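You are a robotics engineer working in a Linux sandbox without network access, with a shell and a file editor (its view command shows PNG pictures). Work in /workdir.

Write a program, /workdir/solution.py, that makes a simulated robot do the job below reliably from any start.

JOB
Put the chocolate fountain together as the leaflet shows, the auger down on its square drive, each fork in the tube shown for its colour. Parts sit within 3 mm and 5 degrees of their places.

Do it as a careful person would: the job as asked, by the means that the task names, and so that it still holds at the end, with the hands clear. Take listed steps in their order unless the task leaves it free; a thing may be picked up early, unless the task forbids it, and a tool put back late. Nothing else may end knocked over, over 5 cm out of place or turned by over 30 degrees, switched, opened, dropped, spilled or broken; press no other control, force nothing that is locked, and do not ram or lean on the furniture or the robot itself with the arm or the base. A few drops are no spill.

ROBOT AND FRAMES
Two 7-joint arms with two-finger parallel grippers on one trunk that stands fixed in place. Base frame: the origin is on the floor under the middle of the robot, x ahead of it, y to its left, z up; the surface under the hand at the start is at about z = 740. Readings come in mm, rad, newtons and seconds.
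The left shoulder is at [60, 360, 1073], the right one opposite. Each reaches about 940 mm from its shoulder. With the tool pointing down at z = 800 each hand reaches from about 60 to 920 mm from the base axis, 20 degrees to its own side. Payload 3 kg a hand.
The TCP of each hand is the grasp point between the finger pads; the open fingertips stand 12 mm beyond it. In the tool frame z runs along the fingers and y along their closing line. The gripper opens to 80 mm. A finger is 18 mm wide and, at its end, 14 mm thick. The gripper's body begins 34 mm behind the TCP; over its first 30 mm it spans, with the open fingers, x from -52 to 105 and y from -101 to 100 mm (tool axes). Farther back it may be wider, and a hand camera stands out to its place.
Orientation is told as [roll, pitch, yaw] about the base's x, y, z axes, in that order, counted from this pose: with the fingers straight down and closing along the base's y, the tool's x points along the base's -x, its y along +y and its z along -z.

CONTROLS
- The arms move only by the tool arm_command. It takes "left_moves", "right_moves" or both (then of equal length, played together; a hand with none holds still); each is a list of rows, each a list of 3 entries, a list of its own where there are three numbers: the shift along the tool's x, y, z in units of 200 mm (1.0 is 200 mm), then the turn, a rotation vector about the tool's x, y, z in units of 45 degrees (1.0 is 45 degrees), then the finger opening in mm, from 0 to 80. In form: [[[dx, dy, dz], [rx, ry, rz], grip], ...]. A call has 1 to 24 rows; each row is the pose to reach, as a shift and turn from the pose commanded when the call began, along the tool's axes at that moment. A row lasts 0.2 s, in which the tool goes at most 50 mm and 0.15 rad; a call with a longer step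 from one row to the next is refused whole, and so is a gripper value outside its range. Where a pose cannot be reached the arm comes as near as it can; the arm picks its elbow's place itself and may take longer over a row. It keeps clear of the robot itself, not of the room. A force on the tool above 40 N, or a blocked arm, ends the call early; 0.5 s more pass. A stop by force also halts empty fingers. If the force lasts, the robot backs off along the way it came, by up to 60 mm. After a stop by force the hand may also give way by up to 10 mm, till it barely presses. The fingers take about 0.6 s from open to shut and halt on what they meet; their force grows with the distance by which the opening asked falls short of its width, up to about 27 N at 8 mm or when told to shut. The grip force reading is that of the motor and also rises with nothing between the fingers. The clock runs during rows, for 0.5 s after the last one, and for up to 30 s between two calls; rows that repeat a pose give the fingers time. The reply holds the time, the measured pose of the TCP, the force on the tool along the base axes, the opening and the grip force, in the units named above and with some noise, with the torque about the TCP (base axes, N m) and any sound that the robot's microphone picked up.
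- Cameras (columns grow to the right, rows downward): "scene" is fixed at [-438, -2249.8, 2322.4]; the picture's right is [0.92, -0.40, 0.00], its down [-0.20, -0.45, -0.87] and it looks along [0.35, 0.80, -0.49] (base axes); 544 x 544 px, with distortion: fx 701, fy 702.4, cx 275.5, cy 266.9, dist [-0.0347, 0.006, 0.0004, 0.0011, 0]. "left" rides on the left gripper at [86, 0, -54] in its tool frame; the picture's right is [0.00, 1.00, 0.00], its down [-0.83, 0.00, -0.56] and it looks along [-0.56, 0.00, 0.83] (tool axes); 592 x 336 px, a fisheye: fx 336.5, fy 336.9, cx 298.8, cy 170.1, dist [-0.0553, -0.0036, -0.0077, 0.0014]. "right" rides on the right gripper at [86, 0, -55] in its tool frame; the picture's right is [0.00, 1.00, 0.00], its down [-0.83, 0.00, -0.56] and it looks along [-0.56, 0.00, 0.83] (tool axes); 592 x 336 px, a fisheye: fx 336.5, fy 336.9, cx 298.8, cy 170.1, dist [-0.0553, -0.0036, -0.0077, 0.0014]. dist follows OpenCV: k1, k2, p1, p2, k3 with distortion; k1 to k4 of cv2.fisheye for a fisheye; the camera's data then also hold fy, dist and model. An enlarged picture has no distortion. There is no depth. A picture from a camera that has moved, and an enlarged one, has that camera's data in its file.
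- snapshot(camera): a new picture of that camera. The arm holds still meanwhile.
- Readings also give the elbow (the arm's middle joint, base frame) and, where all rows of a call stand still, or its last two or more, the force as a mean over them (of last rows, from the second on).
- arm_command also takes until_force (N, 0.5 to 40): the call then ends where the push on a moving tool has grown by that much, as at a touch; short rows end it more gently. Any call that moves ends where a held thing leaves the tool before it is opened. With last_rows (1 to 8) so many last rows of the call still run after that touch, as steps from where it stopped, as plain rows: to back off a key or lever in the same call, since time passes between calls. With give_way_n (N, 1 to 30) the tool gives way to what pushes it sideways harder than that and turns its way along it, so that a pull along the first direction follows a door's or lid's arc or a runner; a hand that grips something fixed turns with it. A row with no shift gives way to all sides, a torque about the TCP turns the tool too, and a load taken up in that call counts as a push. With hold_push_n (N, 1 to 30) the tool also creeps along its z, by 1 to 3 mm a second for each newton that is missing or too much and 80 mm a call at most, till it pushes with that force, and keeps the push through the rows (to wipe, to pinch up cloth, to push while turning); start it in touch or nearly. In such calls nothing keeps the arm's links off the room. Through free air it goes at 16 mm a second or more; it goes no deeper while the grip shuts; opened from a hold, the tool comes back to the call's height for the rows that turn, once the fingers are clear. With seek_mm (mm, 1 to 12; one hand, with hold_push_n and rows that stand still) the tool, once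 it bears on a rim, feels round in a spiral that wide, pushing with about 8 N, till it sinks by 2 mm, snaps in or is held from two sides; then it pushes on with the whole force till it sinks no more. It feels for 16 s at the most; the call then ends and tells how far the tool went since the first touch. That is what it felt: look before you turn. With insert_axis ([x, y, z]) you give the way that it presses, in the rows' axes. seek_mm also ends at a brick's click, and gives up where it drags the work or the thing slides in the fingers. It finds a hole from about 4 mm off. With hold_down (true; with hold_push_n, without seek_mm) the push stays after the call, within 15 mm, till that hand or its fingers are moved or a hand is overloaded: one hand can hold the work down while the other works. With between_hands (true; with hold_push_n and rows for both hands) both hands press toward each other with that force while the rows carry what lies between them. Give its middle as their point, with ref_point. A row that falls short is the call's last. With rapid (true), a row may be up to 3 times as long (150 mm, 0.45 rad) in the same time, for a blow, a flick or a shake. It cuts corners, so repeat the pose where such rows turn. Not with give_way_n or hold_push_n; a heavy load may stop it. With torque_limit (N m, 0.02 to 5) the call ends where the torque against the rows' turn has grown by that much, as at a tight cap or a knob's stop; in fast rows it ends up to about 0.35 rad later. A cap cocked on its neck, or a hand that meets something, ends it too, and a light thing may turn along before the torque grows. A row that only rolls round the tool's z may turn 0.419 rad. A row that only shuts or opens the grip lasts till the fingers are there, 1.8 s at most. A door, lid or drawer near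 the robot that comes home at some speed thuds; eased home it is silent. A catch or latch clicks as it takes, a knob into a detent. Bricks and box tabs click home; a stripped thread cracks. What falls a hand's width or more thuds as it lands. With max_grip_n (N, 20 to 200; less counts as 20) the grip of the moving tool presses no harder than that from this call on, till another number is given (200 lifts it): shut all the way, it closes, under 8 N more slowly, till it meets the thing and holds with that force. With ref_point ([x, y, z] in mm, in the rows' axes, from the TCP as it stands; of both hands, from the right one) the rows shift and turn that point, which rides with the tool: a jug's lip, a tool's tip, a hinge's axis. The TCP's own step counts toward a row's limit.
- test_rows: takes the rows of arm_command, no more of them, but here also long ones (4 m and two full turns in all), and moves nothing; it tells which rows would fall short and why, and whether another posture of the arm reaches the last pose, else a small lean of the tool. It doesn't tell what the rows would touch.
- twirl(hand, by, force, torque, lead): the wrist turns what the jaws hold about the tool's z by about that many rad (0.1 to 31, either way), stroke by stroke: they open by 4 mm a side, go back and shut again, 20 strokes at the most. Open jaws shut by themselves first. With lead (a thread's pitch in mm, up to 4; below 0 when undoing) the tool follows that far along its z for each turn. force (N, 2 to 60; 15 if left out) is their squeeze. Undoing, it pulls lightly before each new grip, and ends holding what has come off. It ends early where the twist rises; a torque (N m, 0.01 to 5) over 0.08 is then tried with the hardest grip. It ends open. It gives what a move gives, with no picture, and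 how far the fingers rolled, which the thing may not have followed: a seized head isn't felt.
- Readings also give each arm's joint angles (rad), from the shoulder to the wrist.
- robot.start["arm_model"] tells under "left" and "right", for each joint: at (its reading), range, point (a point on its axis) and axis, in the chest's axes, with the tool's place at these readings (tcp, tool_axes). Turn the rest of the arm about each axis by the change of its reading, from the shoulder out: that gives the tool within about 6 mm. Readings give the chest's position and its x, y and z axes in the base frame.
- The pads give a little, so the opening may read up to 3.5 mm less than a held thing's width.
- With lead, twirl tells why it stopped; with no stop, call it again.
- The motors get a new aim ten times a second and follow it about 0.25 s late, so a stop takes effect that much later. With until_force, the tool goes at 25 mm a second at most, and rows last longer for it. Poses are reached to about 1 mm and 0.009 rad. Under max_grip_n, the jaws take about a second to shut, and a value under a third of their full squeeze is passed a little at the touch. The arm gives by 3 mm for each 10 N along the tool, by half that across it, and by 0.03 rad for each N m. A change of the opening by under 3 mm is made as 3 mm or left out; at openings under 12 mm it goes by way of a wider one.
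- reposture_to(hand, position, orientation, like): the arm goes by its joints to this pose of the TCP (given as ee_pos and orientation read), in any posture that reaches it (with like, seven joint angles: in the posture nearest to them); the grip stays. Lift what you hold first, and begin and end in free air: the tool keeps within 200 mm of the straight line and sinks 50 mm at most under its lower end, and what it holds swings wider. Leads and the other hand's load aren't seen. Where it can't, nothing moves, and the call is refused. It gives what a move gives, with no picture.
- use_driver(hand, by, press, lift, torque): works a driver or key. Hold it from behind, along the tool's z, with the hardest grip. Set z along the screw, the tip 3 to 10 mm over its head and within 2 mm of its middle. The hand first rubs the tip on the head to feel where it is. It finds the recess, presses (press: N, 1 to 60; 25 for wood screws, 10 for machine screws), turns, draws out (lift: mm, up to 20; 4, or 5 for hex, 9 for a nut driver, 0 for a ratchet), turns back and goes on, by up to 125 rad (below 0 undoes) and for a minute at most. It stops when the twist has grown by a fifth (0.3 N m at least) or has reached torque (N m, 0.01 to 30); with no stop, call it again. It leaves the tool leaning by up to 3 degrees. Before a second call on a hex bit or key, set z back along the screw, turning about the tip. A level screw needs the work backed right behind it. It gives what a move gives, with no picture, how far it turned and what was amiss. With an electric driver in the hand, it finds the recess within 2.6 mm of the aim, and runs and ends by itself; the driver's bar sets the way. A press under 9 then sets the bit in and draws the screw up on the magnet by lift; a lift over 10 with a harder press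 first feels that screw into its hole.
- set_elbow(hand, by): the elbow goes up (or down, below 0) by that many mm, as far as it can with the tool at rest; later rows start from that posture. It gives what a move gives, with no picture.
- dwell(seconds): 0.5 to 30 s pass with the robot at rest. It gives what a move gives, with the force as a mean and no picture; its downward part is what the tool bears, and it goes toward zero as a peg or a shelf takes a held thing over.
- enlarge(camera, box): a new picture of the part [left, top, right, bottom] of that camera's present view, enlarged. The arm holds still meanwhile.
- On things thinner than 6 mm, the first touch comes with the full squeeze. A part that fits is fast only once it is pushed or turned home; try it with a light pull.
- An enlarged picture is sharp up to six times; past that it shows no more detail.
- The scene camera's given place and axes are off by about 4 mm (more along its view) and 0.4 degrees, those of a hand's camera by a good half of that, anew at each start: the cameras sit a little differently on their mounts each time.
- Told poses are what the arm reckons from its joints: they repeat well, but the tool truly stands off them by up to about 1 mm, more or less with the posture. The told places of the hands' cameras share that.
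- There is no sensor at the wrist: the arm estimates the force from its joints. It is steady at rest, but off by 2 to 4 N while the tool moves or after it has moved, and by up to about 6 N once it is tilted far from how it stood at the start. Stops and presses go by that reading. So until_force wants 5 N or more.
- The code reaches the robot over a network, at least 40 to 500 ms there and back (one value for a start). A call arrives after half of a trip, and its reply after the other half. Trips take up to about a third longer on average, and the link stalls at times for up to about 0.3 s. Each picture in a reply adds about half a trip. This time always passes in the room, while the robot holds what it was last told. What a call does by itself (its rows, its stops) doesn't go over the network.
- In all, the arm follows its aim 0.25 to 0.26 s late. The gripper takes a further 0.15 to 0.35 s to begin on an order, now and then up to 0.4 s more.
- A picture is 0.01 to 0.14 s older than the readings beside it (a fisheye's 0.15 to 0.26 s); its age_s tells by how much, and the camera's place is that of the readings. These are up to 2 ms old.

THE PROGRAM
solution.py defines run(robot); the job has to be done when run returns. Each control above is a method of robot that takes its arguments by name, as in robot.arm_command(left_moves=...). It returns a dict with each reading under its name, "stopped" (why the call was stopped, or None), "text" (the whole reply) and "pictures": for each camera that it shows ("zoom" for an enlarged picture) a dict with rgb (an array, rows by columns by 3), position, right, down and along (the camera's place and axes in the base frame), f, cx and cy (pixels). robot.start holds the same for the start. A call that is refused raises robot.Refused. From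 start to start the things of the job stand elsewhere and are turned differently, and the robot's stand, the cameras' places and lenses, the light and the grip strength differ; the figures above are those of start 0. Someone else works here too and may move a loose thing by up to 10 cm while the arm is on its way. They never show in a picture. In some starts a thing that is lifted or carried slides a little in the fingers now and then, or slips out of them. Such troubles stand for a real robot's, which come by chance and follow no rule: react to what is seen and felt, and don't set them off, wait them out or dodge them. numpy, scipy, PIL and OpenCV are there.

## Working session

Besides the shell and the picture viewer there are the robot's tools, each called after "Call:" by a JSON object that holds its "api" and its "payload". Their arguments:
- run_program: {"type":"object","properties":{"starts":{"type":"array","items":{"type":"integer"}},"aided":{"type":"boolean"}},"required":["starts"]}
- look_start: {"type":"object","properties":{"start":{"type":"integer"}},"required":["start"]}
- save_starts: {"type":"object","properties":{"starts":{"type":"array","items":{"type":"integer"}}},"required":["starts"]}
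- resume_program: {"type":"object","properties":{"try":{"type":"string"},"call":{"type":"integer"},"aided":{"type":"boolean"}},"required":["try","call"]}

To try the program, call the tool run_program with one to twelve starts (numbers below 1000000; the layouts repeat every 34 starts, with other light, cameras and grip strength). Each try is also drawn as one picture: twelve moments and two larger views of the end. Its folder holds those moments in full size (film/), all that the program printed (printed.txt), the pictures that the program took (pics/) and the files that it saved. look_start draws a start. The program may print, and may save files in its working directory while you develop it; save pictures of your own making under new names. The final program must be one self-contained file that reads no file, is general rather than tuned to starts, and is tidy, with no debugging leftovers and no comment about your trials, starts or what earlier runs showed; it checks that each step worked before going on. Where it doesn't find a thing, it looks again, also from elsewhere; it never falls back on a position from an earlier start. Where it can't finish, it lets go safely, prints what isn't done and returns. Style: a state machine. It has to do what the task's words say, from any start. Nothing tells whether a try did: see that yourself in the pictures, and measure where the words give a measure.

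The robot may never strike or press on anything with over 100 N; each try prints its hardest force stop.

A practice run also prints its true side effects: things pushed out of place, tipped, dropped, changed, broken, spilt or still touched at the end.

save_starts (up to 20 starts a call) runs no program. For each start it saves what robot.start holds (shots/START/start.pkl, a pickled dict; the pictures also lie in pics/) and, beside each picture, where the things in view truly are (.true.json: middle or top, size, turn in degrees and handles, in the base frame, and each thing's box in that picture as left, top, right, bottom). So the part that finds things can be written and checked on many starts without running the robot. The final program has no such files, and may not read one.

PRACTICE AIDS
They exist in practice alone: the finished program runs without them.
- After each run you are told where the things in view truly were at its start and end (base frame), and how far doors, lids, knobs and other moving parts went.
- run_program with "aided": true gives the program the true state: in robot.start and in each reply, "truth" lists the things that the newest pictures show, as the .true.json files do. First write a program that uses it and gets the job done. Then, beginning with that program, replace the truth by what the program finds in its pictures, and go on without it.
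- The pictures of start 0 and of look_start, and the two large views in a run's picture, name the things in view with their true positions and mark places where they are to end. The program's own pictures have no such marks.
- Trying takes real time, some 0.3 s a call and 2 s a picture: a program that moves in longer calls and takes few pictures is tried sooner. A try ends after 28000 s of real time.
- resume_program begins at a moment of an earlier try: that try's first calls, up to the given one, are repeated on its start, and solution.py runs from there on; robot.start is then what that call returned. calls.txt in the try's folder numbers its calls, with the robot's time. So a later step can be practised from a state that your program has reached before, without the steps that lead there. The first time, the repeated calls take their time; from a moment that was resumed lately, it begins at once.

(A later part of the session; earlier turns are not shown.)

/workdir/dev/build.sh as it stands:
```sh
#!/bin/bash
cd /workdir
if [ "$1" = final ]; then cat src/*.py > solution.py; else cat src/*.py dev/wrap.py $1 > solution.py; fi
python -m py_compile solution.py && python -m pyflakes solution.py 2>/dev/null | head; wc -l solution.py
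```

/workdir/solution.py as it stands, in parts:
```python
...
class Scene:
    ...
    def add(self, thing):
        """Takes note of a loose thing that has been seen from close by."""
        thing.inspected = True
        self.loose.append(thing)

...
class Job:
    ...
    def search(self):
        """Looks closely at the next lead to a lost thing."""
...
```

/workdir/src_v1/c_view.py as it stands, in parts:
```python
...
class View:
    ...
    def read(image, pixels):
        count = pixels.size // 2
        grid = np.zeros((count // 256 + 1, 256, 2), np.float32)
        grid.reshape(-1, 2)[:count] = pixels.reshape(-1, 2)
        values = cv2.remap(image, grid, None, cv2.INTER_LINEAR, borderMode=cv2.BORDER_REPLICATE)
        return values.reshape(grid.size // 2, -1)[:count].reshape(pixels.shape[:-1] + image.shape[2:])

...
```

```bash
cd /workdir; dev/build.sh final; python - <<'E'
import re,ast
s=open('solution.py').read(); t=ast.parse(s)
names=set()
for n in ast.walk(t):
    if isinstance(n,(ast.FunctionDef,ast.ClassDef)): names.add(n.name)
for n in t.body:
    if isinstance(n,ast.Assign):
        for x in ast.walk(n.targets[0]):
            if isinstance(x,ast.Name): names.add(x.id)
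for n in ast.walk(t):
    if isinstance(n,ast.Attribute) and isinstance(n.ctx,ast.Store): names.add(n.attr)
print('used once:',[n for n in names if len(re.findall(r'\b'+n+r'\b',s))<2])
print('longest line',max(map(len,s.split('\n'))), sum(len(l)>140 for l in s.split('\n')))
print([l for l in s.split('\n') if re.search(r'open\(|pickle|truth|imwrite|TODO|debug|trial[^s]|start \d',l)])
E
cp solution.py dev/final_v2.py; grep -n "#" solution.py | cut -c1-190
```

```text
2116 solution.py
used once: []
longest line 153 13
[]
26:# A hand's camera in the tool's axes: its place, and a line of sight that passes clear of the fingers.
38:# ------------------------------------------------------------------------------------- the kit
40:# Heights count from a thing's foot. width: what the fingers close on, with their tips depth below its top.
41:# body: (radius, from, to, and maybe x, y) of the cylinders that enclose it. section: (radius, height) along
42:# its surface, up the outside. marks: the rings that show from afar. holds: (depth, width) of other places to grip;
43:# a width below 0 is the opening at which the fingers brace it from within.
92:# The leaflet's steps: each part, and how high over the table its top stands once it is seated.
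96:# The leaflet leans on its stand. Its plan shows the forks in a column, the one at the base's +y on top.
100:# The hues of the handles, and of what else lies about.
105:# ------------------------------------------------------------------------------------ geometry
187:# -------------------------------------------------------------------------------------- things
189:# A wire is a pair of arrays: points on a thing's edges, and the directions along them. What shows
190:# depends on the eye, which is given in the thing's own axes.
377:# ------------------------------------------------------------------------------------ pictures
701:# -------------------------------------------------------------------------------------- survey
880:# ---------------------------------------------------------------------------------- free space
882:# Balls (x, y, z, radius) in the tool's axes that enclose a hand with its camera, and one finger from its pad out.
889:# Balls around wrist and forearm: how far toward the elbow, how far aside, and their radius.
1127:# ------------------------------------------------------------------------------------ planning
1129:# A way to hold a thing: how far below its top the TCP lies, the hand's pitch if it stood upright, and its width there.
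1132:# A hand takes thing in this style with the pose pick. The placer, that hand or the other, leaves it at target with the pose drop.
1408:# ---------------------------------------------------------------------------------------- arms
1563:# ----------------------------------------------------------------------------------- close looks
1685:# ------------------------------------------------------------------------------------- the job
1725:    # ------------------------------------------------------------------------------ finding out
1830:    # -------------------------------------------------------------------------------- handling
2022:    # --------------------------------------------------------------------------- after trouble
2091:    # ---------------------------------------------------------------------------------- endings
```

Call:
{"api": "run_program", "payload": {"starts": [415,416,417,418,419,420,421,422,423,424,425,426], "aided": false}}

```text
start 415: the program ran to its end; ended at 1261 s after 737 calls; force stops 0; side effects: none; picture: runs/034_start415/film.png
truly, at the start (base frame, mm): fountain base middle [418.0, 49.0, 797.0], turned -152.0 degrees; fountain basin middle [594.0, 297.0, 760.0], turned -83.0 degrees; riser tube middle [686.0, 105.0, 774.0], turned 140.0 degrees; large tier middle [391.0, 486.0, 758.0], turned 107.0 degrees; riser tube middle [913.0, -247.0, 774.0], turned 173.0 degrees; medium tier middle [916.0, 502.0, 757.0], turned 125.0 degrees; riser tube middle [922.0, -146.0, 774.0], turned 94.0 degrees; small tier middle [767.0, 239.0, 756.0], turned -96.0 degrees; fountain crown middle [756.0, -9.0, 756.0], turned -163.0 degrees; auger middle [772.0, 359.0, 850.0], turned -79.0 degrees; dipping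 fork middle [724.0, -164.0, 760.0], turned -101.0 degrees; dipping fork middle [738.0, -94.0, 760.0], turned -101.0 degrees; dipping fork middle [717.0, -199.0, 760.0], turned -101.0 degrees; dipping fork middle [731.0, -129.0, 760.0], turned -101.0 degrees; fork rest middle [716.0, -144.0, 749.0], turned -101.0 degrees; door slab middle [531.0, -445.0, 774.0], turned -90.0 degrees
truly, at the end (base frame, mm): fountain base middle [418.0, 49.0, 797.0], turned -152.0 degrees; fountain basin middle [448.0, 63.0, 845.0], turned -113.0 degrees; riser tube middle [447.0, 63.0, 876.0], turned 125.0 degrees; large tier middle [447.0, 63.0, 879.0], turned 46.0 degrees; riser tube middle [448.0, 62.0, 987.0], turned 30.0 degrees; medium tier middle [447.0, 63.0, 936.0], turned -113.0 degrees; riser tube middle [448.0, 63.0, 931.0], turned -123.0 degrees; small tier middle [448.0, 62.0, 993.0], turned -164.0 degrees; fountain crown middle [447.0, 62.0, 1025.0], turned -149.0 degrees; auger middle [448.0, 64.0, 941.0], turned -149.0 degrees; dipping fork middle [309.0, 56.0, 832.0], turned -62.0 degrees; dipping fork middle [328.0, 22.0, 832.0], turned -62.0 degrees; dipping fork middle [345.0, -11.0, 832.0], turned -62.0 degrees; dipping fork middle [362.0, -45.0, 832.0], turned -62.0 degrees; door slab middle [531.0, -445.0, 774.0], turned -90.0 degrees; side wall middle [573.0, -445.0, 776.0], turned -90.0 degrees
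forks, from the base's +y to its -y: blue, green, yellow, red
the fountain is assembled

start 416: the program ran to its end; ended at 1353 s after 779 calls; force stops 0; side effects: none; picture: runs/034_start416/film.png
truly, at the start (base frame, mm): fountain base middle [643.0, 21.0, 797.0], turned -97.0 degrees; fountain basin middle [618.0, 255.0, 760.0], turned -90.0 degrees; riser tube middle [689.0, -373.0, 774.0], turned -95.0 degrees; large tier middle [651.0, 469.0, 758.0], turned 2.0 degrees; riser tube middle [802.0, 53.0, 774.0], turned -4.0 degrees; medium tier middle [823.0, 396.0, 757.0], turned -118.0 degrees; riser tube middle [786.0, -335.0, 774.0], turned 15.0 degrees; small tier middle [798.0, 170.0, 756.0], turned -94.0 degrees; fountain crown middle [938.0, -240.0, 756.0], turned -76.0 degrees; auger middle [775.0, 269.0, 850.0], turned -121.0 degrees; dipping fork middle [567.0, -224.0, 760.0], turned -57.0 degrees; dipping fork middle [528.0, -164.0, 760.0], turned -57.0 degrees; dipping fork middle [586.0, -254.0, 760.0], turned -57.0 degrees; dipping fork middle [547.0, -194.0, 760.0], turned -57.0 degrees; fork rest middle [547.0, -215.0, 749.0], turned -57.0 degrees; narrow pot middle [775.0, 269.0, 777.0], turned -121.0 degrees
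truly, at the end (base frame, mm): fountain base middle [643.0, 21.0, 797.0], turned -97.0 degrees; fountain basin middle [648.0, 53.0, 845.0], turned -111.0 degrees; riser tube middle [648.0, 54.0, 987.0], turned 33.0 degrees; large tier middle [648.0, 53.0, 879.0], turned -74.0 degrees; riser tube middle [649.0, 53.0, 876.0], turned 109.0 degrees; medium tier middle [648.0, 53.0, 936.0], turned 133.0 degrees; riser tube middle [648.0, 53.0, 931.0], turned 39.0 degrees; small tier middle [648.0, 54.0, 993.0], turned 163.0 degrees; fountain crown middle [648.0, 54.0, 1025.0], turned -158.0 degrees; auger middle [648.0, 53.0, 941.0], turned -94.0 degrees; dipping fork middle [576.0, -65.0, 832.0], turned -7.0 degrees; dipping fork middle [613.0, -71.0, 832.0], turned -22.0 degrees; dipping fork middle [652.0, -74.0, 832.0], turned -7.0 degrees; dipping fork middle [690.0, -79.0, 832.0], turned -7.0 degrees; door slab middle [581.0, -495.0, 774.0], turned -90.0 degrees; side wall middle [623.0, -495.0, 776.0], turned -90.0 degrees
forks, from the base's +y to its -y: blue, green, yellow, red
the fountain is assembled

start 417: the program ran to its end; ended at 1380 s after 906 calls; force stops 0; side effects: none; picture: runs/034_start417/film.png
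truly, at the start (base frame, mm): fountain base middle [560.0, 104.0, 797.0], turned -161.0 degrees; fountain basin middle [577.0, 360.0, 760.0], turned -93.0 degrees; riser tube middle [851.0, -137.0, 774.0], turned -87.0 degrees; large tier middle [514.0, 566.0, 758.0], turned -23.0 degrees; riser tube middle [499.0, -251.0, 774.0], turned 77.0 degrees; medium tier middle [759.0, 576.0, 757.0], turned -11.0 degrees; riser tube middle [679.0, -246.0, 774.0], turned -82.0 degrees; small tier middle [766.0, 312.0, 756.0], turned -88.0 degrees; fountain crown middle [758.0, 167.0, 756.0], turned -36.0 degrees; auger middle [834.0, 401.0, 850.0], turned -83.0 degrees; dipping fork middle [556.0, -123.0, 760.0], turned -78.0 degrees; dipping fork middle [540.0, -53.0, 760.0], turned -78.0 degrees; dipping fork middle [563.0, -158.0, 760.0], turned -78.0 degrees; dipping fork middle [548.0, -88.0, 760.0], turned -78.0 degrees; fork rest middle [540.0, -108.0, 749.0], turned -78.0 degrees; side wall middle [573.0, -395.0, 776.0], turned -90.0 degrees
truly, at the end (base frame, mm): fountain base middle [560.0, 104.0, 797.0], turned -161.0 degrees; fountain basin middle [592.0, 114.0, 845.0], turned -116.0 degrees; large tier middle [591.0, 114.0, 879.0], turned -83.0 degrees; riser tube middle [592.0, 114.0, 987.0], turned -68.0 degrees; medium tier middle [593.0, 114.0, 936.0], turned -86.0 degrees; riser tube middle [592.0, 114.0, 931.0], turned -83.0 degrees; small tier middle [592.0, 115.0, 993.0], turned -118.0 degrees; fountain crown middle [592.0, 114.0, 1025.0], turned -38.0 degrees; auger middle [592.0, 114.0, 941.0], turned -156.0 degrees; dipping fork middle [454.0, 126.0, 832.0], turned -71.0 degrees; dipping fork middle [466.0, 91.0, 832.0], turned -71.0 degrees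; dipping fork middle [479.0, 54.0, 832.0], turned -71.0 degrees; dipping fork middle [491.0, 19.0, 832.0], turned -71.0 degrees; door slab middle [531.0, -395.0, 774.0], turned -90.0 degrees; side wall middle [573.0, -395.0, 776.0], turned -90.0 degrees; side wall middle [615.0, -395.0, 776.0], turned -90.0 degrees
forks, from the base's +y to its -y: blue, green, yellow, red
seat: the riser has slipped out of the fingers
take: the auger has slipped out of the fingers
the fountain is assembled

start 418: the program ran to its end; ended at 1333 s after 865 calls; force stops 0; side effects: none; picture: runs/034_start418/film.png
truly, at the start (base frame, mm): fountain base middle [549.0, -13.0, 797.0], turned -169.0 degrees; fountain basin middle [484.0, 238.0, 760.0], turned -176.0 degrees; riser tube middle [827.0, -325.0, 774.0], turned -161.0 degrees; large tier middle [508.0, 455.0, 758.0], turned -143.0 degrees; riser tube middle [524.0, -236.0, 774.0], turned 146.0 degrees; medium tier middle [701.0, 444.0, 757.0], turned 142.0 degrees; riser tube middle [659.0, -375.0, 774.0], turned -137.0 degrees; small tier middle [723.0, 210.0, 756.0], turned -34.0 degrees; fountain crown middle [767.0, -77.0, 756.0], turned -116.0 degrees; auger middle [732.0, 315.0, 850.0], turned -105.0 degrees; dipping fork middle [667.0, -245.0, 760.0], turned -103.0 degrees; dipping fork middle [683.0, -175.0, 760.0], turned -103.0 degrees; dipping fork middle [659.0, -280.0, 760.0], turned -103.0 degrees; dipping fork middle [675.0, -210.0, 760.0], turned -103.0 degrees; fork rest middle [659.0, -225.0, 749.0], turned -103.0 degrees; gable wall middle [657.0, -495.0, 796.0], turned -90.0 degrees
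truly, at the end (base frame, mm): fountain base middle [549.0, -13.0, 797.0], turned -169.0 degrees; fountain basin middle [581.0, -7.0, 845.0], turned 172.0 degrees; riser tube middle [582.0, -8.0, 987.0], turned -125.0 degrees; large tier middle [582.0, -8.0, 879.0], turned 157.0 degrees; medium tier middle [581.0, -8.0, 936.0], turned 120.0 degrees; riser tube middle [582.0, -8.0, 931.0], turned -2.0 degrees; small tier middle [582.0, -8.0, 993.0], turned -23.0 degrees; fountain crown middle [583.0, -9.0, 1025.0], turned -15.0 degrees; auger middle [581.0, -7.0, 941.0], turned -163.0 degrees; dipping fork middle [446.0, 23.0, 832.0], turned -78.0 degrees; dipping fork middle [454.0, -13.0, 832.0], turned -79.0 degrees; dipping fork middle [461.0, -50.0, 832.0], turned -78.0 degrees; dipping fork middle [468.0, -88.0, 832.0], turned -79.0 degrees; door slab middle [531.0, -495.0, 774.0], turned -90.0 degrees; side wall middle [573.0, -495.0, 776.0], turned -90.0 degrees; side wall middle [615.0, -495.0, 776.0], turned -90.0 degrees
forks, from the base's +y to its -y: blue, green, yellow, red
seat: the basin has slipped out of the fingers
seat: the crown has slipped out of the fingers
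the fountain is assembled

start 419: the program ran to its end; ended at 1325 s after 777 calls; force stops 0; side effects: none; picture: runs/034_start419/film.png
truly, at the start (base frame, mm): fountain base middle [633.0, 38.0, 797.0], turned 180.0 degrees; fountain basin middle [602.0, 252.0, 760.0], turned -92.0 degrees; riser tube middle [598.0, -363.0, 774.0], turned -164.0 degrees; large tier middle [560.0, 457.0, 758.0], turned 37.0 degrees; riser tube middle [686.0, -134.0, 774.0], turned 68.0 degrees; medium tier middle [833.0, 463.0, 757.0], turned -172.0 degrees; riser tube middle [829.0, -354.0, 774.0], turned -110.0 degrees; small tier middle [791.0, 190.0, 756.0], turned -78.0 degrees; fountain crown middle [815.0, 51.0, 756.0], turned -17.0 degrees; auger middle [811.0, 306.0, 850.0], turned -119.0 degrees; dipping fork middle [569.0, -231.0, 760.0], turned -68.0 degrees; dipping fork middle [543.0, -164.0, 760.0], turned -68.0 degrees; dipping fork middle [582.0, -264.0, 760.0], turned -68.0 degrees; dipping fork middle [556.0, -198.0, 760.0], turned -68.0 degrees; fork rest middle [551.0, -219.0, 749.0], turned -68.0 degrees; narrow pot middle [811.0, 306.0, 777.0], turned -119.0 degrees
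truly, at the end (base frame, mm): fountain base middle [633.0, 38.0, 797.0], turned 180.0 degrees; fountain basin middle [666.0, 37.0, 845.0], turned -90.0 degrees; riser tube middle [666.0, 37.0, 931.0], turned 92.0 degrees; large tier middle [666.0, 37.0, 879.0], turned -1.0 degrees; riser tube middle [666.0, 37.0, 876.0], turned 30.0 degrees; medium tier middle [666.0, 37.0, 936.0], turned 135.0 degrees; riser tube middle [666.0, 37.0, 987.0], turned -78.0 degrees; small tier middle [666.0, 37.0, 993.0], turned 163.0 degrees; fountain crown middle [667.0, 37.0, 1025.0], turned 170.0 degrees; auger middle [666.0, 37.0, 941.0], turned -175.0 degrees; dipping fork middle [541.0, 94.0, 832.0], turned -91.0 degrees; dipping fork middle [540.0, 57.0, 832.0], turned -90.0 degrees; dipping fork middle [541.0, 19.0, 832.0], turned -91.0 degrees; dipping fork middle [541.0, -19.0, 832.0], turned -91.0 degrees; door slab middle [581.0, -495.0, 774.0], turned -90.0 degrees; side wall middle [623.0, -495.0, 776.0], turned -90.0 degrees
forks, from the base's +y to its -y: blue, green, yellow, red
take: the basin is not where it was
the fountain is assembled

start 420: the program ran to its end; ended at 1071 s after 689 calls; force stops 0; side effects: none; picture: runs/034_start420/film.png
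truly, at the start (base frame, mm): fountain base middle [549.0, 56.0, 797.0], turned -115.0 degrees; fountain basin middle [577.0, 311.0, 760.0], turned -93.0 degrees; riser tube middle [770.0, -59.0, 774.0], turned -25.0 degrees; large tier middle [472.0, 519.0, 758.0], turned -35.0 degrees; riser tube middle [840.0, -290.0, 774.0], turned -77.0 degrees; medium tier middle [785.0, 500.0, 757.0], turned -176.0 degrees; riser tube middle [655.0, -171.0, 774.0], turned -120.0 degrees; small tier middle [746.0, 167.0, 756.0], turned -115.0 degrees; fountain crown middle [764.0, -159.0, 756.0], turned 57.0 degrees; auger middle [801.0, 374.0, 850.0], turned -90.0 degrees; dipping fork middle [497.0, -195.0, 760.0], turned -83.0 degrees; dipping fork middle [488.0, -123.0, 760.0], turned -83.0 degrees; dipping fork middle [502.0, -230.0, 760.0], turned -83.0 degrees; dipping fork middle [493.0, -159.0, 760.0], turned -83.0 degrees; fork rest middle [483.0, -178.0, 749.0], turned -83.0 degrees; narrow pot middle [801.0, 374.0, 777.0], turned -90.0 degrees
truly, at the end (base frame, mm): fountain base middle [549.0, 56.0, 797.0], turned -115.0 degrees; fountain basin middle [564.0, 85.0, 845.0], turned -115.0 degrees; riser tube middle [564.0, 85.0, 876.0], turned -1.0 degrees; large tier middle [564.0, 85.0, 879.0], turned -118.0 degrees; riser tube middle [564.0, 85.0, 987.0], turned -40.0 degrees; medium tier middle [564.0, 85.0, 936.0], turned 176.0 degrees; riser tube middle [565.0, 85.0, 931.0], turned -90.0 degrees; small tier middle [564.0, 85.0, 993.0], turned -136.0 degrees; fountain crown middle [565.0, 85.0, 1025.0], turned 88.0 degrees; auger middle [564.0, 86.0, 941.0], turned 157.0 degrees; dipping fork middle [458.0, -5.0, 832.0], turned -25.0 degrees; dipping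 fork middle [494.0, -20.0, 832.0], turned -25.0 degrees; dipping fork middle [528.0, -37.0, 832.0], turned -25.0 degrees; dipping fork middle [562.0, -52.0, 832.0], turned -25.0 degrees; door slab middle [531.0, -445.0, 774.0], turned -90.0 degrees; side wall middle [573.0, -445.0, 776.0], turned -90.0 degrees
forks, from the base's +y to its -y: blue, green, yellow, red
the fountain is assembled

start 421: the program ran to its end; ended at 1561 s after 949 calls; force stops 0; side effects: none; picture: runs/034_start421/film.png
truly, at the start (base frame, mm): fountain base middle [541.0, 17.0, 797.0], turned 169.0 degrees; fountain basin middle [555.0, 264.0, 760.0], turned -83.0 degrees; riser tube middle [775.0, -290.0, 774.0], turned -54.0 degrees; large tier middle [528.0, 503.0, 758.0], turned -38.0 degrees; riser tube middle [749.0, -160.0, 774.0], turned 34.0 degrees; medium tier middle [853.0, 524.0, 757.0], turned -66.0 degrees; riser tube middle [862.0, -196.0, 774.0], turned 175.0 degrees; small tier middle [741.0, 208.0, 756.0], turned -52.0 degrees; fountain crown middle [744.0, 77.0, 756.0], turned 7.0 degrees; auger middle [724.0, 320.0, 850.0], turned -83.0 degrees; dipping fork middle [627.0, -219.0, 760.0], turned -65.0 degrees; dipping fork middle [596.0, -154.0, 760.0], turned -65.0 degrees; dipping fork middle [642.0, -251.0, 760.0], turned -65.0 degrees; dipping fork middle [611.0, -186.0, 760.0], turned -65.0 degrees; fork rest middle [608.0, -208.0, 749.0], turned -65.0 degrees; gable wall middle [657.0, -445.0, 796.0], turned -90.0 degrees
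truly, at the end (base frame, mm): fountain base middle [541.0, 17.0, 797.0], turned 169.0 degrees; fountain basin middle [572.0, 9.0, 845.0], turned -113.0 degrees; riser tube middle [572.0, 8.0, 931.0], turned -24.0 degrees; large tier middle [572.0, 8.0, 879.0], turned -90.0 degrees; riser tube middle [572.0, 9.0, 876.0], turned 57.0 degrees; medium tier middle [572.0, 8.0, 936.0], turned 38.0 degrees; riser tube middle [573.0, 8.0, 987.0], turned 43.0 degrees; small tier middle [572.0, 8.0, 993.0], turned -53.0 degrees; fountain crown middle [572.0, 9.0, 1025.0], turned 91.0 degrees; auger middle [573.0, 9.0, 941.0], turned -97.0 degrees; dipping fork middle [461.0, 91.0, 832.0], turned -101.0 degrees; dipping fork middle [452.0, 53.0, 832.0], turned -102.0 degrees; dipping fork middle [445.0, 16.0, 832.0], turned -108.0 degrees; dipping fork middle [439.0, -22.0, 832.0], turned -101.0 degrees; door slab middle [531.0, -445.0, 774.0], turned -90.0 degrees; side wall middle [573.0, -445.0, 776.0], turned -90.0 degrees
forks, from the base's +y to its -y: blue, green, yellow, red
put_aside: the crown has slipped out of the fingers
put_aside: the crown has slipped out of the fingers
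take: the riser is not where it was
the fountain is assembled

start 422: the program ran to its end; ended at 1173 s after 707 calls; force stops 0; side effects: none; picture: runs/034_start422/film.png
truly, at the start (base frame, mm): fountain base middle [543.0, 89.0, 797.0], turned -174.0 degrees; fountain basin middle [664.0, 325.0, 760.0], turned 89.0 degrees; riser tube middle [946.0, -218.0, 774.0], turned -178.0 degrees; large tier middle [457.0, 447.0, 758.0], turned 137.0 degrees; riser tube middle [797.0, -316.0, 774.0], turned 30.0 degrees; medium tier middle [802.0, 526.0, 757.0], turned 97.0 degrees; riser tube middle [730.0, -17.0, 774.0], turned 115.0 degrees; small tier middle [822.0, 219.0, 756.0], turned -90.0 degrees; fountain crown middle [774.0, 78.0, 756.0], turned -111.0 degrees; auger middle [804.0, 313.0, 850.0], turned -88.0 degrees; dipping fork middle [672.0, -202.0, 760.0], turned -71.0 degrees; dipping fork middle [648.0, -134.0, 760.0], turned -71.0 degrees; dipping fork middle [683.0, -236.0, 760.0], turned -71.0 degrees; dipping fork middle [660.0, -168.0, 760.0], turned -71.0 degrees; fork rest middle [654.0, -189.0, 749.0], turned -71.0 degrees; narrow pot middle [804.0, 313.0, 777.0], turned -88.0 degrees
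truly, at the end (base frame, mm): fountain base middle [543.0, 89.0, 797.0], turned -174.0 degrees; fountain basin middle [575.0, 91.0, 845.0], turned 59.0 degrees; riser tube middle [576.0, 92.0, 987.0], turned -81.0 degrees; large tier middle [576.0, 92.0, 879.0], turned 95.0 degrees; riser tube middle [575.0, 92.0, 931.0], turned 52.0 degrees; medium tier middle [576.0, 92.0, 936.0], turned 18.0 degrees; riser tube middle [576.0, 91.0, 876.0], turned 48.0 degrees; small tier middle [575.0, 91.0, 993.0], turned -82.0 degrees; fountain crown middle [576.0, 92.0, 1025.0], turned 151.0 degrees; auger middle [576.0, 91.0, 941.0], turned -83.0 degrees; dipping fork middle [444.0, 136.0, 832.0], turned -107.0 degrees; dipping fork middle [448.0, 98.0, 832.0], turned -84.0 degrees; dipping fork middle [453.0, 61.0, 832.0], turned -84.0 degrees; dipping fork middle [457.0, 21.0, 832.0], turned -85.0 degrees; door slab middle [581.0, -445.0, 774.0], turned -90.0 degrees; side wall middle [623.0, -445.0, 776.0], turned -90.0 degrees
forks, from the base's +y to its -y: blue, green, yellow, red
the fountain is assembled

start 423: the program ran to its end; ended at 1087 s after 723 calls; force stops 0; side effects: none; picture: runs/034_start423/film.png
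truly, at the start (base frame, mm): fountain base middle [552.0, 13.0, 797.0], turned -18.0 degrees; fountain basin middle [619.0, 255.0, 760.0], turned -94.0 degrees; riser tube middle [911.0, -271.0, 774.0], turned 157.0 degrees; large tier middle [585.0, 494.0, 758.0], turned 44.0 degrees; riser tube middle [618.0, -256.0, 774.0], turned -96.0 degrees; medium tier middle [924.0, 482.0, 757.0], turned -110.0 degrees; riser tube middle [855.0, -354.0, 774.0], turned -129.0 degrees; small tier middle [800.0, 158.0, 756.0], turned -88.0 degrees; fountain crown middle [784.0, -53.0, 756.0], turned -93.0 degrees; auger middle [814.0, 277.0, 850.0], turned -93.0 degrees; dipping fork middle [745.0, -242.0, 760.0], turned -103.0 degrees; dipping fork middle [761.0, -172.0, 760.0], turned -103.0 degrees; dipping fork middle [736.0, -277.0, 760.0], turned -103.0 degrees; dipping fork middle [753.0, -207.0, 760.0], turned -103.0 degrees; door slab middle [581.0, -495.0, 774.0], turned -90.0 degrees; fork rest middle [737.0, -222.0, 749.0], turned -103.0 degrees
truly, at the end (base frame, mm): fountain base middle [552.0, 13.0, 797.0], turned -18.0 degrees; fountain basin middle [520.0, 25.0, 845.0], turned -124.0 degrees; riser tube middle [520.0, 24.0, 931.0], turned 7.0 degrees; large tier middle [520.0, 25.0, 879.0], turned -61.0 degrees; riser tube middle [520.0, 24.0, 876.0], turned -66.0 degrees; medium tier middle [520.0, 24.0, 936.0], turned 9.0 degrees; riser tube middle [520.0, 24.0, 987.0], turned -91.0 degrees; small tier middle [520.0, 24.0, 993.0], turned -81.0 degrees; fountain crown middle [521.0, 25.0, 1025.0], turned -78.0 degrees; auger middle [520.0, 24.0, 941.0], turned -107.0 degrees; dipping fork middle [625.0, -70.0, 832.0], turned 72.0 degrees; dipping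 fork middle [635.0, -33.0, 832.0], turned 73.0 degrees; dipping fork middle [645.0, 4.0, 832.0], turned 72.0 degrees; dipping fork middle [658.0, 39.0, 832.0], turned 72.0 degrees; door slab middle [581.0, -495.0, 774.0], turned -90.0 degrees; side wall middle [623.0, -495.0, 776.0], turned -90.0 degrees
forks, from the base's +y to its -y: blue, green, yellow, red
the fountain is assembled

start 424: the program ran to its end; ended at 1080 s after 722 calls; force stops 1, the hardest at 40 N; side effects: none; picture: runs/034_start424/film.png
truly, at the start (base frame, mm): fountain base middle [641.0, -3.0, 797.0], turned -88.0 degrees; fountain basin middle [564.0, 244.0, 760.0], turned 169.0 degrees; riser tube middle [810.0, -71.0, 774.0], turned 119.0 degrees; large tier middle [533.0, 455.0, 758.0], turned -10.0 degrees; riser tube middle [812.0, -346.0, 774.0], turned 92.0 degrees; medium tier middle [915.0, 472.0, 757.0], turned -103.0 degrees; riser tube middle [629.0, -360.0, 774.0], turned 64.0 degrees; small tier middle [789.0, 207.0, 756.0], turned 0.0 degrees; fountain crown middle [847.0, -244.0, 756.0], turned 67.0 degrees; auger middle [776.0, 349.0, 850.0], turned -68.0 degrees; dipping fork middle [699.0, -249.0, 760.0], turned -97.0 degrees; dipping fork middle [708.0, -177.0, 760.0], turned -97.0 degrees; dipping fork middle [695.0, -285.0, 760.0], turned -97.0 degrees; dipping fork middle [704.0, -213.0, 760.0], turned -97.0 degrees; fork rest middle [690.0, -230.0, 749.0], turned -97.0 degrees; side wall middle [623.0, -495.0, 776.0], turned -90.0 degrees
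truly, at the end (base frame, mm): fountain base middle [641.0, -3.0, 797.0], turned -88.0 degrees; fountain basin middle [641.0, 29.0, 845.0], turned 154.0 degrees; riser tube middle [641.0, 30.0, 876.0], turned 6.0 degrees; large tier middle [640.0, 30.0, 879.0], turned -45.0 degrees; riser tube middle [641.0, 30.0, 987.0], turned 129.0 degrees; medium tier middle [641.0, 29.0, 936.0], turned -28.0 degrees; riser tube middle [641.0, 29.0, 931.0], turned 132.0 degrees; small tier middle [641.0, 29.0, 993.0], turned -15.0 degrees; fountain crown middle [640.0, 29.0, 1025.0], turned 96.0 degrees; auger middle [641.0, 30.0, 941.0], turned -91.0 degrees; dipping fork middle [588.0, -98.0, 832.0], turned -38.0 degrees; dipping fork middle [626.0, -97.0, 832.0], turned 2.0 degrees; dipping fork middle [665.0, -94.0, 832.0], turned -27.0 degrees; dipping fork middle [702.0, -94.0, 832.0], turned 52.0 degrees; door slab middle [581.0, -495.0, 774.0], turned -90.0 degrees; side wall middle [623.0, -495.0, 776.0], turned -90.0 degrees
forks, from the base's +y to its -y: blue, green, yellow, red
the fountain is assembled

start 425: the program ran to its end; ended at 2991 s after 1403 calls; force stops 0; side effects: fountain tube on the floor; picture: runs/034_start425/film.png
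truly, at the start (base frame, mm): fountain base middle [579.0, -17.0, 797.0], turned -21.0 degrees; fountain basin middle [558.0, 244.0, 760.0], turned -74.0 degrees; riser tube middle [822.0, -85.0, 774.0], turned 121.0 degrees; large tier middle [641.0, 468.0, 758.0], turned 24.0 degrees; riser tube middle [586.0, -179.0, 774.0], turned 90.0 degrees; medium tier middle [858.0, 410.0, 757.0], turned 87.0 degrees; riser tube middle [740.0, -357.0, 774.0], turned 33.0 degrees; small tier middle [794.0, 122.0, 756.0], turned 78.0 degrees; fountain crown middle [799.0, 16.0, 756.0], turned -100.0 degrees; auger middle [728.0, 302.0, 850.0], turned -78.0 degrees; dipping fork middle [707.0, -243.0, 760.0], turned -87.0 degrees; dipping fork middle [703.0, -171.0, 760.0], turned -87.0 degrees; dipping fork middle [709.0, -279.0, 760.0], turned -87.0 degrees; dipping fork middle [705.0, -207.0, 760.0], turned -87.0 degrees; fork rest middle [694.0, -226.0, 749.0], turned -87.0 degrees; narrow pot middle [728.0, 302.0, 777.0], turned -78.0 degrees
truly, at the end (base frame, mm): fountain base middle [579.0, -17.0, 797.0], turned -21.0 degrees; fountain basin middle [548.0, -4.0, 845.0], turned -97.0 degrees; riser tube middle [548.0, -4.0, 876.0], turned 136.0 degrees; large tier middle [548.0, -4.0, 879.0], turned -52.0 degrees; medium tier middle [548.0, -4.0, 936.0], turned -62.0 degrees; riser tube middle [548.0, -4.0, 932.0], turned 145.0 degrees; small tier middle [794.0, 122.0, 756.0], turned 78.0 degrees; fountain crown middle [420.0, 129.0, 756.0], turned 28.0 degrees; auger middle [728.0, 302.0, 850.0], turned -78.0 degrees; dipping fork middle [723.0, -258.0, 760.0], turned -79.0 degrees; dipping fork middle [703.0, -171.0, 760.0], turned -87.0 degrees; dipping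 fork middle [710.0, -280.0, 760.0], turned -82.0 degrees; dipping fork middle [784.0, -223.0, 756.0], turned -177.0 degrees; door slab middle [581.0, -495.0, 774.0], turned -90.0 degrees; side wall middle [623.0, -495.0, 776.0], turned -90.0 degrees
forks, from the base's +y to its -y: blue, green, yellow, red
seat: the riser has slipped out of the fingers
hand_over: the riser has slipped out of the fingers
search: the riser is not in sight
search: the riser is not in sight
search: the riser is not in sight
search: the riser is not in sight
search: the riser is not in sight
search: the riser is not in sight
search: the riser is not in sight
not done: riser, small tier, auger, crown, red fork, yellow fork, green fork, blue fork

start 426: the program ran to its end; ended at 1469 s after 733 calls; force stops 0; side effects: none; picture: runs/034_start426/film.png
truly, at the start (base frame, mm): fountain base middle [577.0, -18.0, 797.0], turned -19.0 degrees; fountain basin middle [551.0, 243.0, 760.0], turned -87.0 degrees; riser tube middle [775.0, -88.0, 774.0], turned 138.0 degrees; large tier middle [546.0, 447.0, 758.0], turned 67.0 degrees; riser tube middle [441.0, -283.0, 774.0], turned 150.0 degrees; medium tier middle [844.0, 402.0, 757.0], turned 59.0 degrees; riser tube middle [856.0, -229.0, 774.0], turned -12.0 degrees; small tier middle [739.0, 185.0, 756.0], turned -20.0 degrees; fountain crown middle [778.0, 44.0, 756.0], turned 85.0 degrees; auger middle [763.0, 280.0, 850.0], turned -89.0 degrees; dipping fork middle [643.0, -257.0, 760.0], turned -79.0 degrees; dipping fork middle [629.0, -187.0, 760.0], turned -79.0 degrees; dipping fork middle [650.0, -292.0, 760.0], turned -79.0 degrees; dipping fork middle [636.0, -222.0, 760.0], turned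 -79.0 degrees; fork rest middle [628.0, -242.0, 749.0], turned -79.0 degrees; door slab middle [531.0, -495.0, 774.0], turned -90.0 degrees
truly, at the end (base frame, mm): fountain base middle [577.0, -18.0, 797.0], turned -19.0 degrees; fountain basin middle [547.0, -6.0, 845.0], turned -112.0 degrees; riser tube middle [546.0, -6.0, 876.0], turned 152.0 degrees; large tier middle [546.0, -5.0, 879.0], turned 22.0 degrees; riser tube middle [546.0, -6.0, 931.0], turned 172.0 degrees; medium tier middle [547.0, -6.0, 936.0], turned -71.0 degrees; riser tube middle [546.0, -5.0, 987.0], turned 10.0 degrees; small tier middle [545.0, -5.0, 993.0], turned -95.0 degrees; fountain crown middle [546.0, -6.0, 1025.0], turned -170.0 degrees; auger middle [546.0, -6.0, 941.0], turned -106.0 degrees; dipping fork middle [647.0, -102.0, 832.0], turned 71.0 degrees; dipping fork middle [661.0, -67.0, 832.0], turned 71.0 degrees; dipping fork middle [672.0, -30.0, 832.0], turned 71.0 degrees; dipping fork middle [686.0, 6.0, 832.0], turned 70.0 degrees; door slab middle [531.0, -495.0, 774.0], turned -90.0 degrees; side wall middle [573.0, -495.0, 776.0], turned -90.0 degrees
forks, from the base's +y to its -y: blue, green, yellow, red
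the fountain is assembled
```

View /workdir/runs/034_start425/film.png

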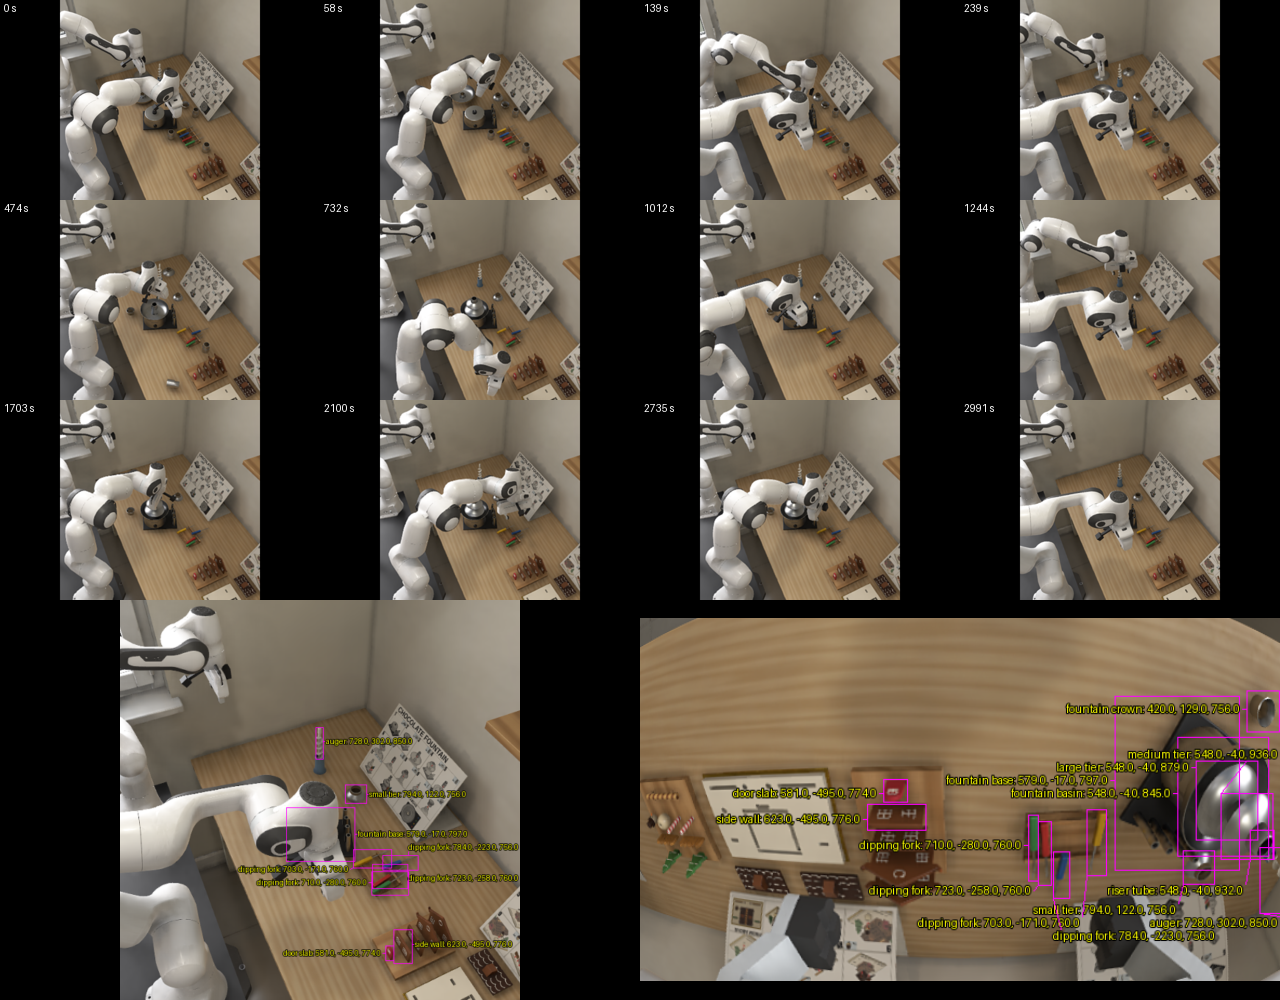

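```bash
cd /workdir; ls runs/034_start425 runs/034_start425/film; cat dev/off.py; head -5 runs/034_start425/calls.txt; grep -n -i "stop\|left the\|thud" runs/034_start425/calls.txt | head -20
```

```text
runs/034_start425:
calls.txt
film
film.png
pics
printed.txt
solution.py

runs/034_start425/film:
00_0s.png
01_58s.png
02_139s.png
03_239s.png
04_474s.png
05_732s.png
06_1012s.png
07_1244s.png
08_1703s.png
09_2100s.png
10_2735s.png
11_2991s.png
import pickle,glob,sys,numpy as np
np.set_printoptions(suppress=True,precision=1,linewidth=200)
rows=[];A=[]
for d in sorted(sum((glob.glob(f'runs/{r}_start*') for r in sys.argv[1:]),[])):
    try:
        if 'progress 13' not in open(d+'/printed.txt').read(): continue
        R=pickle.load(open(d+'/recs.pkl','rb'))
    except Exception: continue
    L={}
    for r in R[-25:]:
        for t in r['pic'].get('truth',[]): L[(t['name'],round(t['centre'][2]/5) if 'riser' in t['name'] else 0)]=t
    if ('fountain base',0) not in L: continue
    b=L[('fountain base',0)]; a=np.radians(b['yaw']); M=np.array([[np.cos(a),np.sin(a)],[-np.sin(a),np.cos(a)]])
    P=sorted([t for t in L.values() if t['centre'][2]>840 and t['name'] not in('leaflet','auger') and np.hypot(*(np.array(t['centre'][:2])-b['centre'][:2]))<45],key=lambda t:t['foot_top_z'][0])+[L[('auger',0)]]
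    if len(P)!=9: continue
    O=np.array([M@(np.array(t['centre'][:2])-b['centre'][:2]) for t in P]); rows.append((d,O,M,[t['tilt'] for t in P]))
O=np.array([r[1] for r in rows]); print(len(rows),'mean',O.mean(0).T); c=O.mean((0,1)); print(c)
c=np.array([-33.05,1.05]); D=np.hypot(*(O-c).transpose(2,0,1)); print('rms',np.sqrt((D**2).mean(0)),'max',D.max(0))
for (d,o,M,tl),dd in zip(rows,D):
    if dd.max()>2.4 or max(tl)>1: print(d,dd,(o[7]-c)@M,tl)
print('world mean',np.mean([(o-c)@M for _,o,M,_ in rows],0).T)
1 2.7 s arm_command
2 5.0 s arm_command
3 6.3 s dwell
4 6.5 s snapshot
5 8.8 s arm_command
```

```bash
cd /workdir; cat > dev/endcheck.py <<'E'
"""usage: endcheck.py < text  (lines: start, then the 'truly, at the end' line)"""
import sys,re,numpy as np
for line in sys.stdin:
    if not line.strip(): continue
    tag,rest=line.split(':',1)
    T=[(m[1].strip(),np.array(eval(m[2])),float(m[3])) for m in re.finditer(r'([a-z ]+) middle (\[.*?\]), turned (-?[\d.]+)',rest)]
    _,c,yaw=next(t for t in T if t[0]=='fountain base'); a=np.radians(yaw); R=np.array([[np.cos(a),-np.sin(a)],[np.sin(a),np.cos(a)]]); ax=c[:2]+R@[-33.05,1.05]
    tower=[np.hypot(*(p[:2]-ax)) for n,p,_ in T if n in('fountain basin','riser tube','large tier','medium tier','small tier','fountain crown','auger')]
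    forks=[min(np.hypot(*(p[:2]-ax-R@[126,y])) for y in(57,19,-19,-57)) for n,p,_ in T if n=='dipping fork']
    print(tag,'tower max %.1f'%max(tower),'forks max %.1f'%max(forks),'z',sorted(int(p[2]) for n,p,_ in T if n not in('door slab','side wall','gable wall','fountain base')))
E
python dev/endcheck.py <<'E'
415: fountain base middle [418.0, 49.0, 797.0], turned -152.0 degrees; fountain basin middle [448.0, 63.0, 845.0], turned -113.0 degrees; riser tube middle [447.0, 63.0, 876.0], turned 125.0 degrees; large tier middle [447.0, 63.0, 879.0], turned 46.0 degrees; riser tube middle [448.0, 62.0, 987.0], turned 30.0 degrees; medium tier middle [447.0, 63.0, 936.0], turned -113.0 degrees; riser tube middle [448.0, 63.0, 931.0], turned -123.0 degrees; small tier middle [448.0, 62.0, 993.0], turned -164.0 degrees; fountain crown middle [447.0, 62.0, 1025.0], turned -149.0 degrees; auger middle [448.0, 64.0, 941.0], turned -149.0 degrees; dipping fork middle [309.0, 56.0, 832.0], turned -62.0 degrees; dipping fork middle [328.0, 22.0, 832.0], turned -62.0 degrees; dipping fork middle [345.0, -11.0, 832.0], turned -62.0 degrees; dipping fork middle [362.0, -45.0, 832.0], turned -62.0 degrees
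418: fountain base middle [549.0, -13.0, 797.0], turned -169.0 degrees; fountain basin middle [581.0, -7.0, 845.0], turned 172.0 degrees; riser tube middle [582.0, -8.0, 987.0], turned -125.0 degrees; large tier middle [582.0, -8.0, 879.0], turned 157.0 degrees; medium tier middle [581.0, -8.0, 936.0], turned 120.0 degrees; riser tube middle [582.0, -8.0, 931.0], turned -2.0 degrees; small tier middle [582.0, -8.0, 993.0], turned -23.0 degrees; fountain crown middle [583.0, -9.0, 1025.0], turned -15.0 degrees; auger middle [581.0, -7.0, 941.0], turned -163.0 degrees; dipping fork middle [446.0, 23.0, 832.0], turned -78.0 degrees; dipping fork middle [454.0, -13.0, 832.0], turned -79.0 degrees; dipping fork middle [461.0, -50.0, 832.0], turned -78.0 degrees; dipping fork middle [468.0, -88.0, 832.0], turned -79.0 degrees
421: fountain base middle [541.0, 17.0, 797.0], turned 169.0 degrees; fountain basin middle [572.0, 9.0, 845.0], turned -113.0 degrees; riser tube middle [572.0, 8.0, 931.0], turned -24.0 degrees; large tier middle [572.0, 8.0, 879.0], turned -90.0 degrees; riser tube middle [572.0, 9.0, 876.0], turned 57.0 degrees; medium tier middle [572.0, 8.0, 936.0], turned 38.0 degrees; riser tube middle [573.0, 8.0, 987.0], turned 43.0 degrees; small tier middle [572.0, 8.0, 993.0], turned -53.0 degrees; fountain crown middle [572.0, 9.0, 1025.0], turned 91.0 degrees; auger middle [573.0, 9.0, 941.0], turned -97.0 degrees; dipping fork middle [461.0, 91.0, 832.0], turned -101.0 degrees; dipping fork middle [452.0, 53.0, 832.0], turned -102.0 degrees; dipping fork middle [445.0, 16.0, 832.0], turned -108.0 degrees; dipping fork middle [439.0, -22.0, 832.0], turned -101.0 degrees
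426: fountain base middle [577.0, -18.0, 797.0], turned -19.0 degrees; fountain basin middle [547.0, -6.0, 845.0], turned -112.0 degrees; riser tube middle [546.0, -6.0, 876.0], turned 152.0 degrees; large tier middle [546.0, -5.0, 879.0], turned 22.0 degrees; riser tube middle [546.0, -6.0, 931.0], turned 172.0 degrees; medium tier middle [547.0, -6.0, 936.0], turned -71.0 degrees; riser tube middle [546.0, -5.0, 987.0], turned 10.0 degrees; small tier middle [545.0, -5.0, 993.0], turned -95.0 degrees; fountain crown middle [546.0, -6.0, 1025.0], turned -170.0 degrees; auger middle [546.0, -6.0, 941.0], turned -106.0 degrees; dipping fork middle [647.0, -102.0, 832.0], turned 71.0 degrees; dipping fork middle [661.0, -67.0, 832.0], turned 71.0 degrees; dipping fork middle [672.0, -30.0, 832.0], turned 71.0 degrees; dipping fork middle [686.0, 6.0, 832.0], turned 70.0 degrees
E
python - <<'E'
import cv2,glob,numpy as np
ims=[]
for s in range(415,427):
    f=sorted(glob.glob(f'/workdir/runs/034_start{s}/film/11_*'))[0]; im=cv2.imread(f); h,w=im.shape[:2]
    c=cv2.resize(im[int(h*.25):int(h*.75),int(w*.25):int(w*.75)],(380,380),interpolation=cv2.INTER_CUBIC); cv2.putText(c,str(s),(5,22),0,0.7,(0,255,255),2); ims.append(c)
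cv2.imwrite('/workdir/v/ends034.png',np.vstack([np.hstack(ims[i:i+4]) for i in (0,4,8)])); print(im.shape)
E
```

```text
415 tower max 1.7 forks max 1.5 z [832, 832, 832, 832, 845, 876, 879, 931, 936, 941, 987, 993, 1025]
418 tower max 1.9 forks max 1.6 z [832, 832, 832, 832, 845, 879, 931, 936, 941, 987, 993, 1025]
421 tower max 2.1 forks max 1.5 z [832, 832, 832, 832, 845, 876, 879, 931, 936, 941, 987, 993, 1025]
426 tower max 1.7 forks max 2.6 z [832, 832, 832, 832, 845, 876, 879, 931, 936, 941, 987, 993, 1025]
(400, 640, 3)
```

View /workdir/runs/034_start421/film.png

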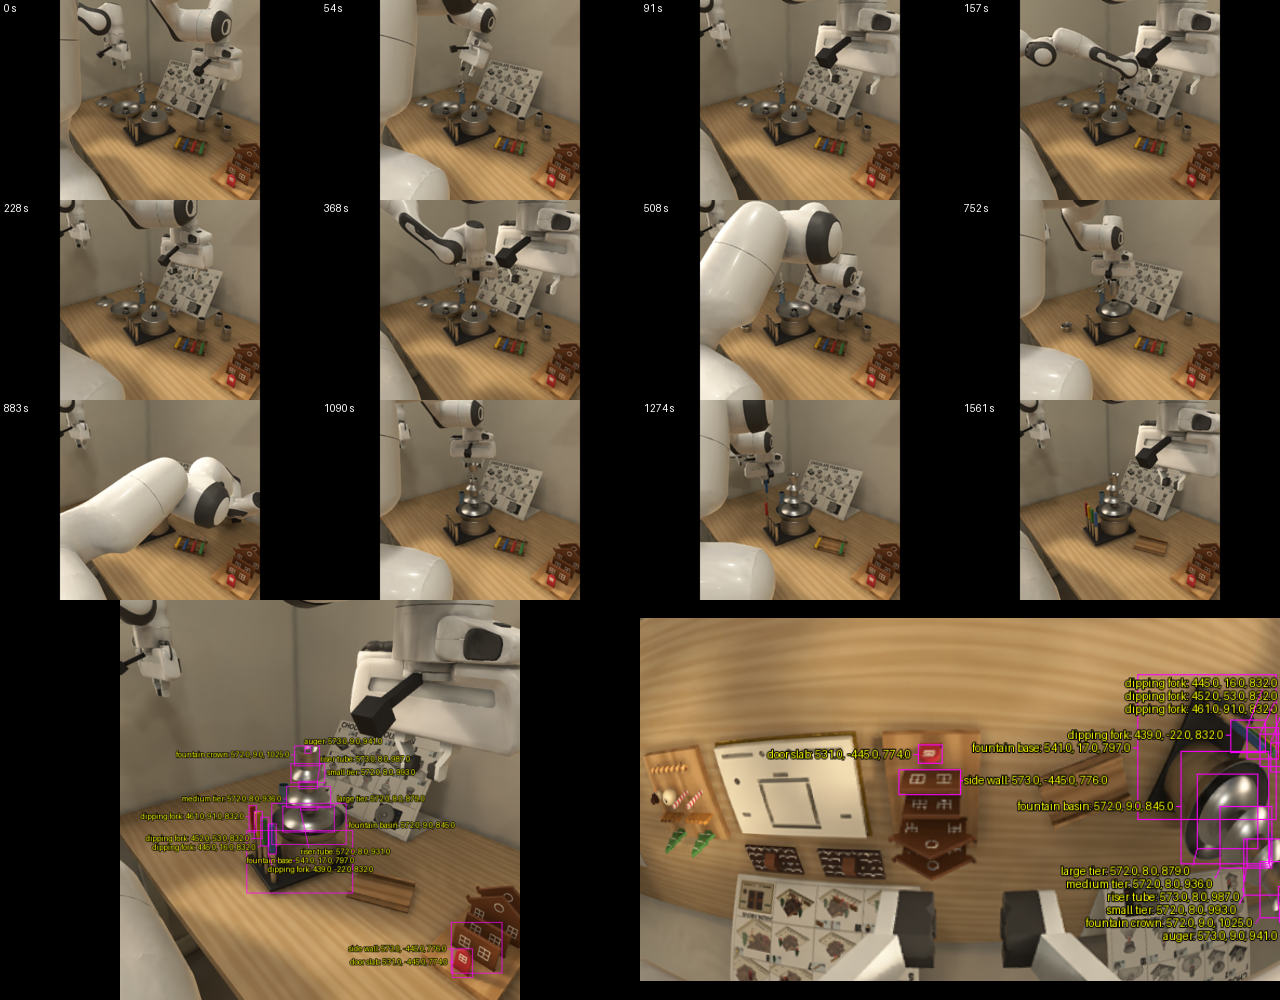

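```bash
cd /workdir; dev/build.sh
```

```text
2212 solution.py
```

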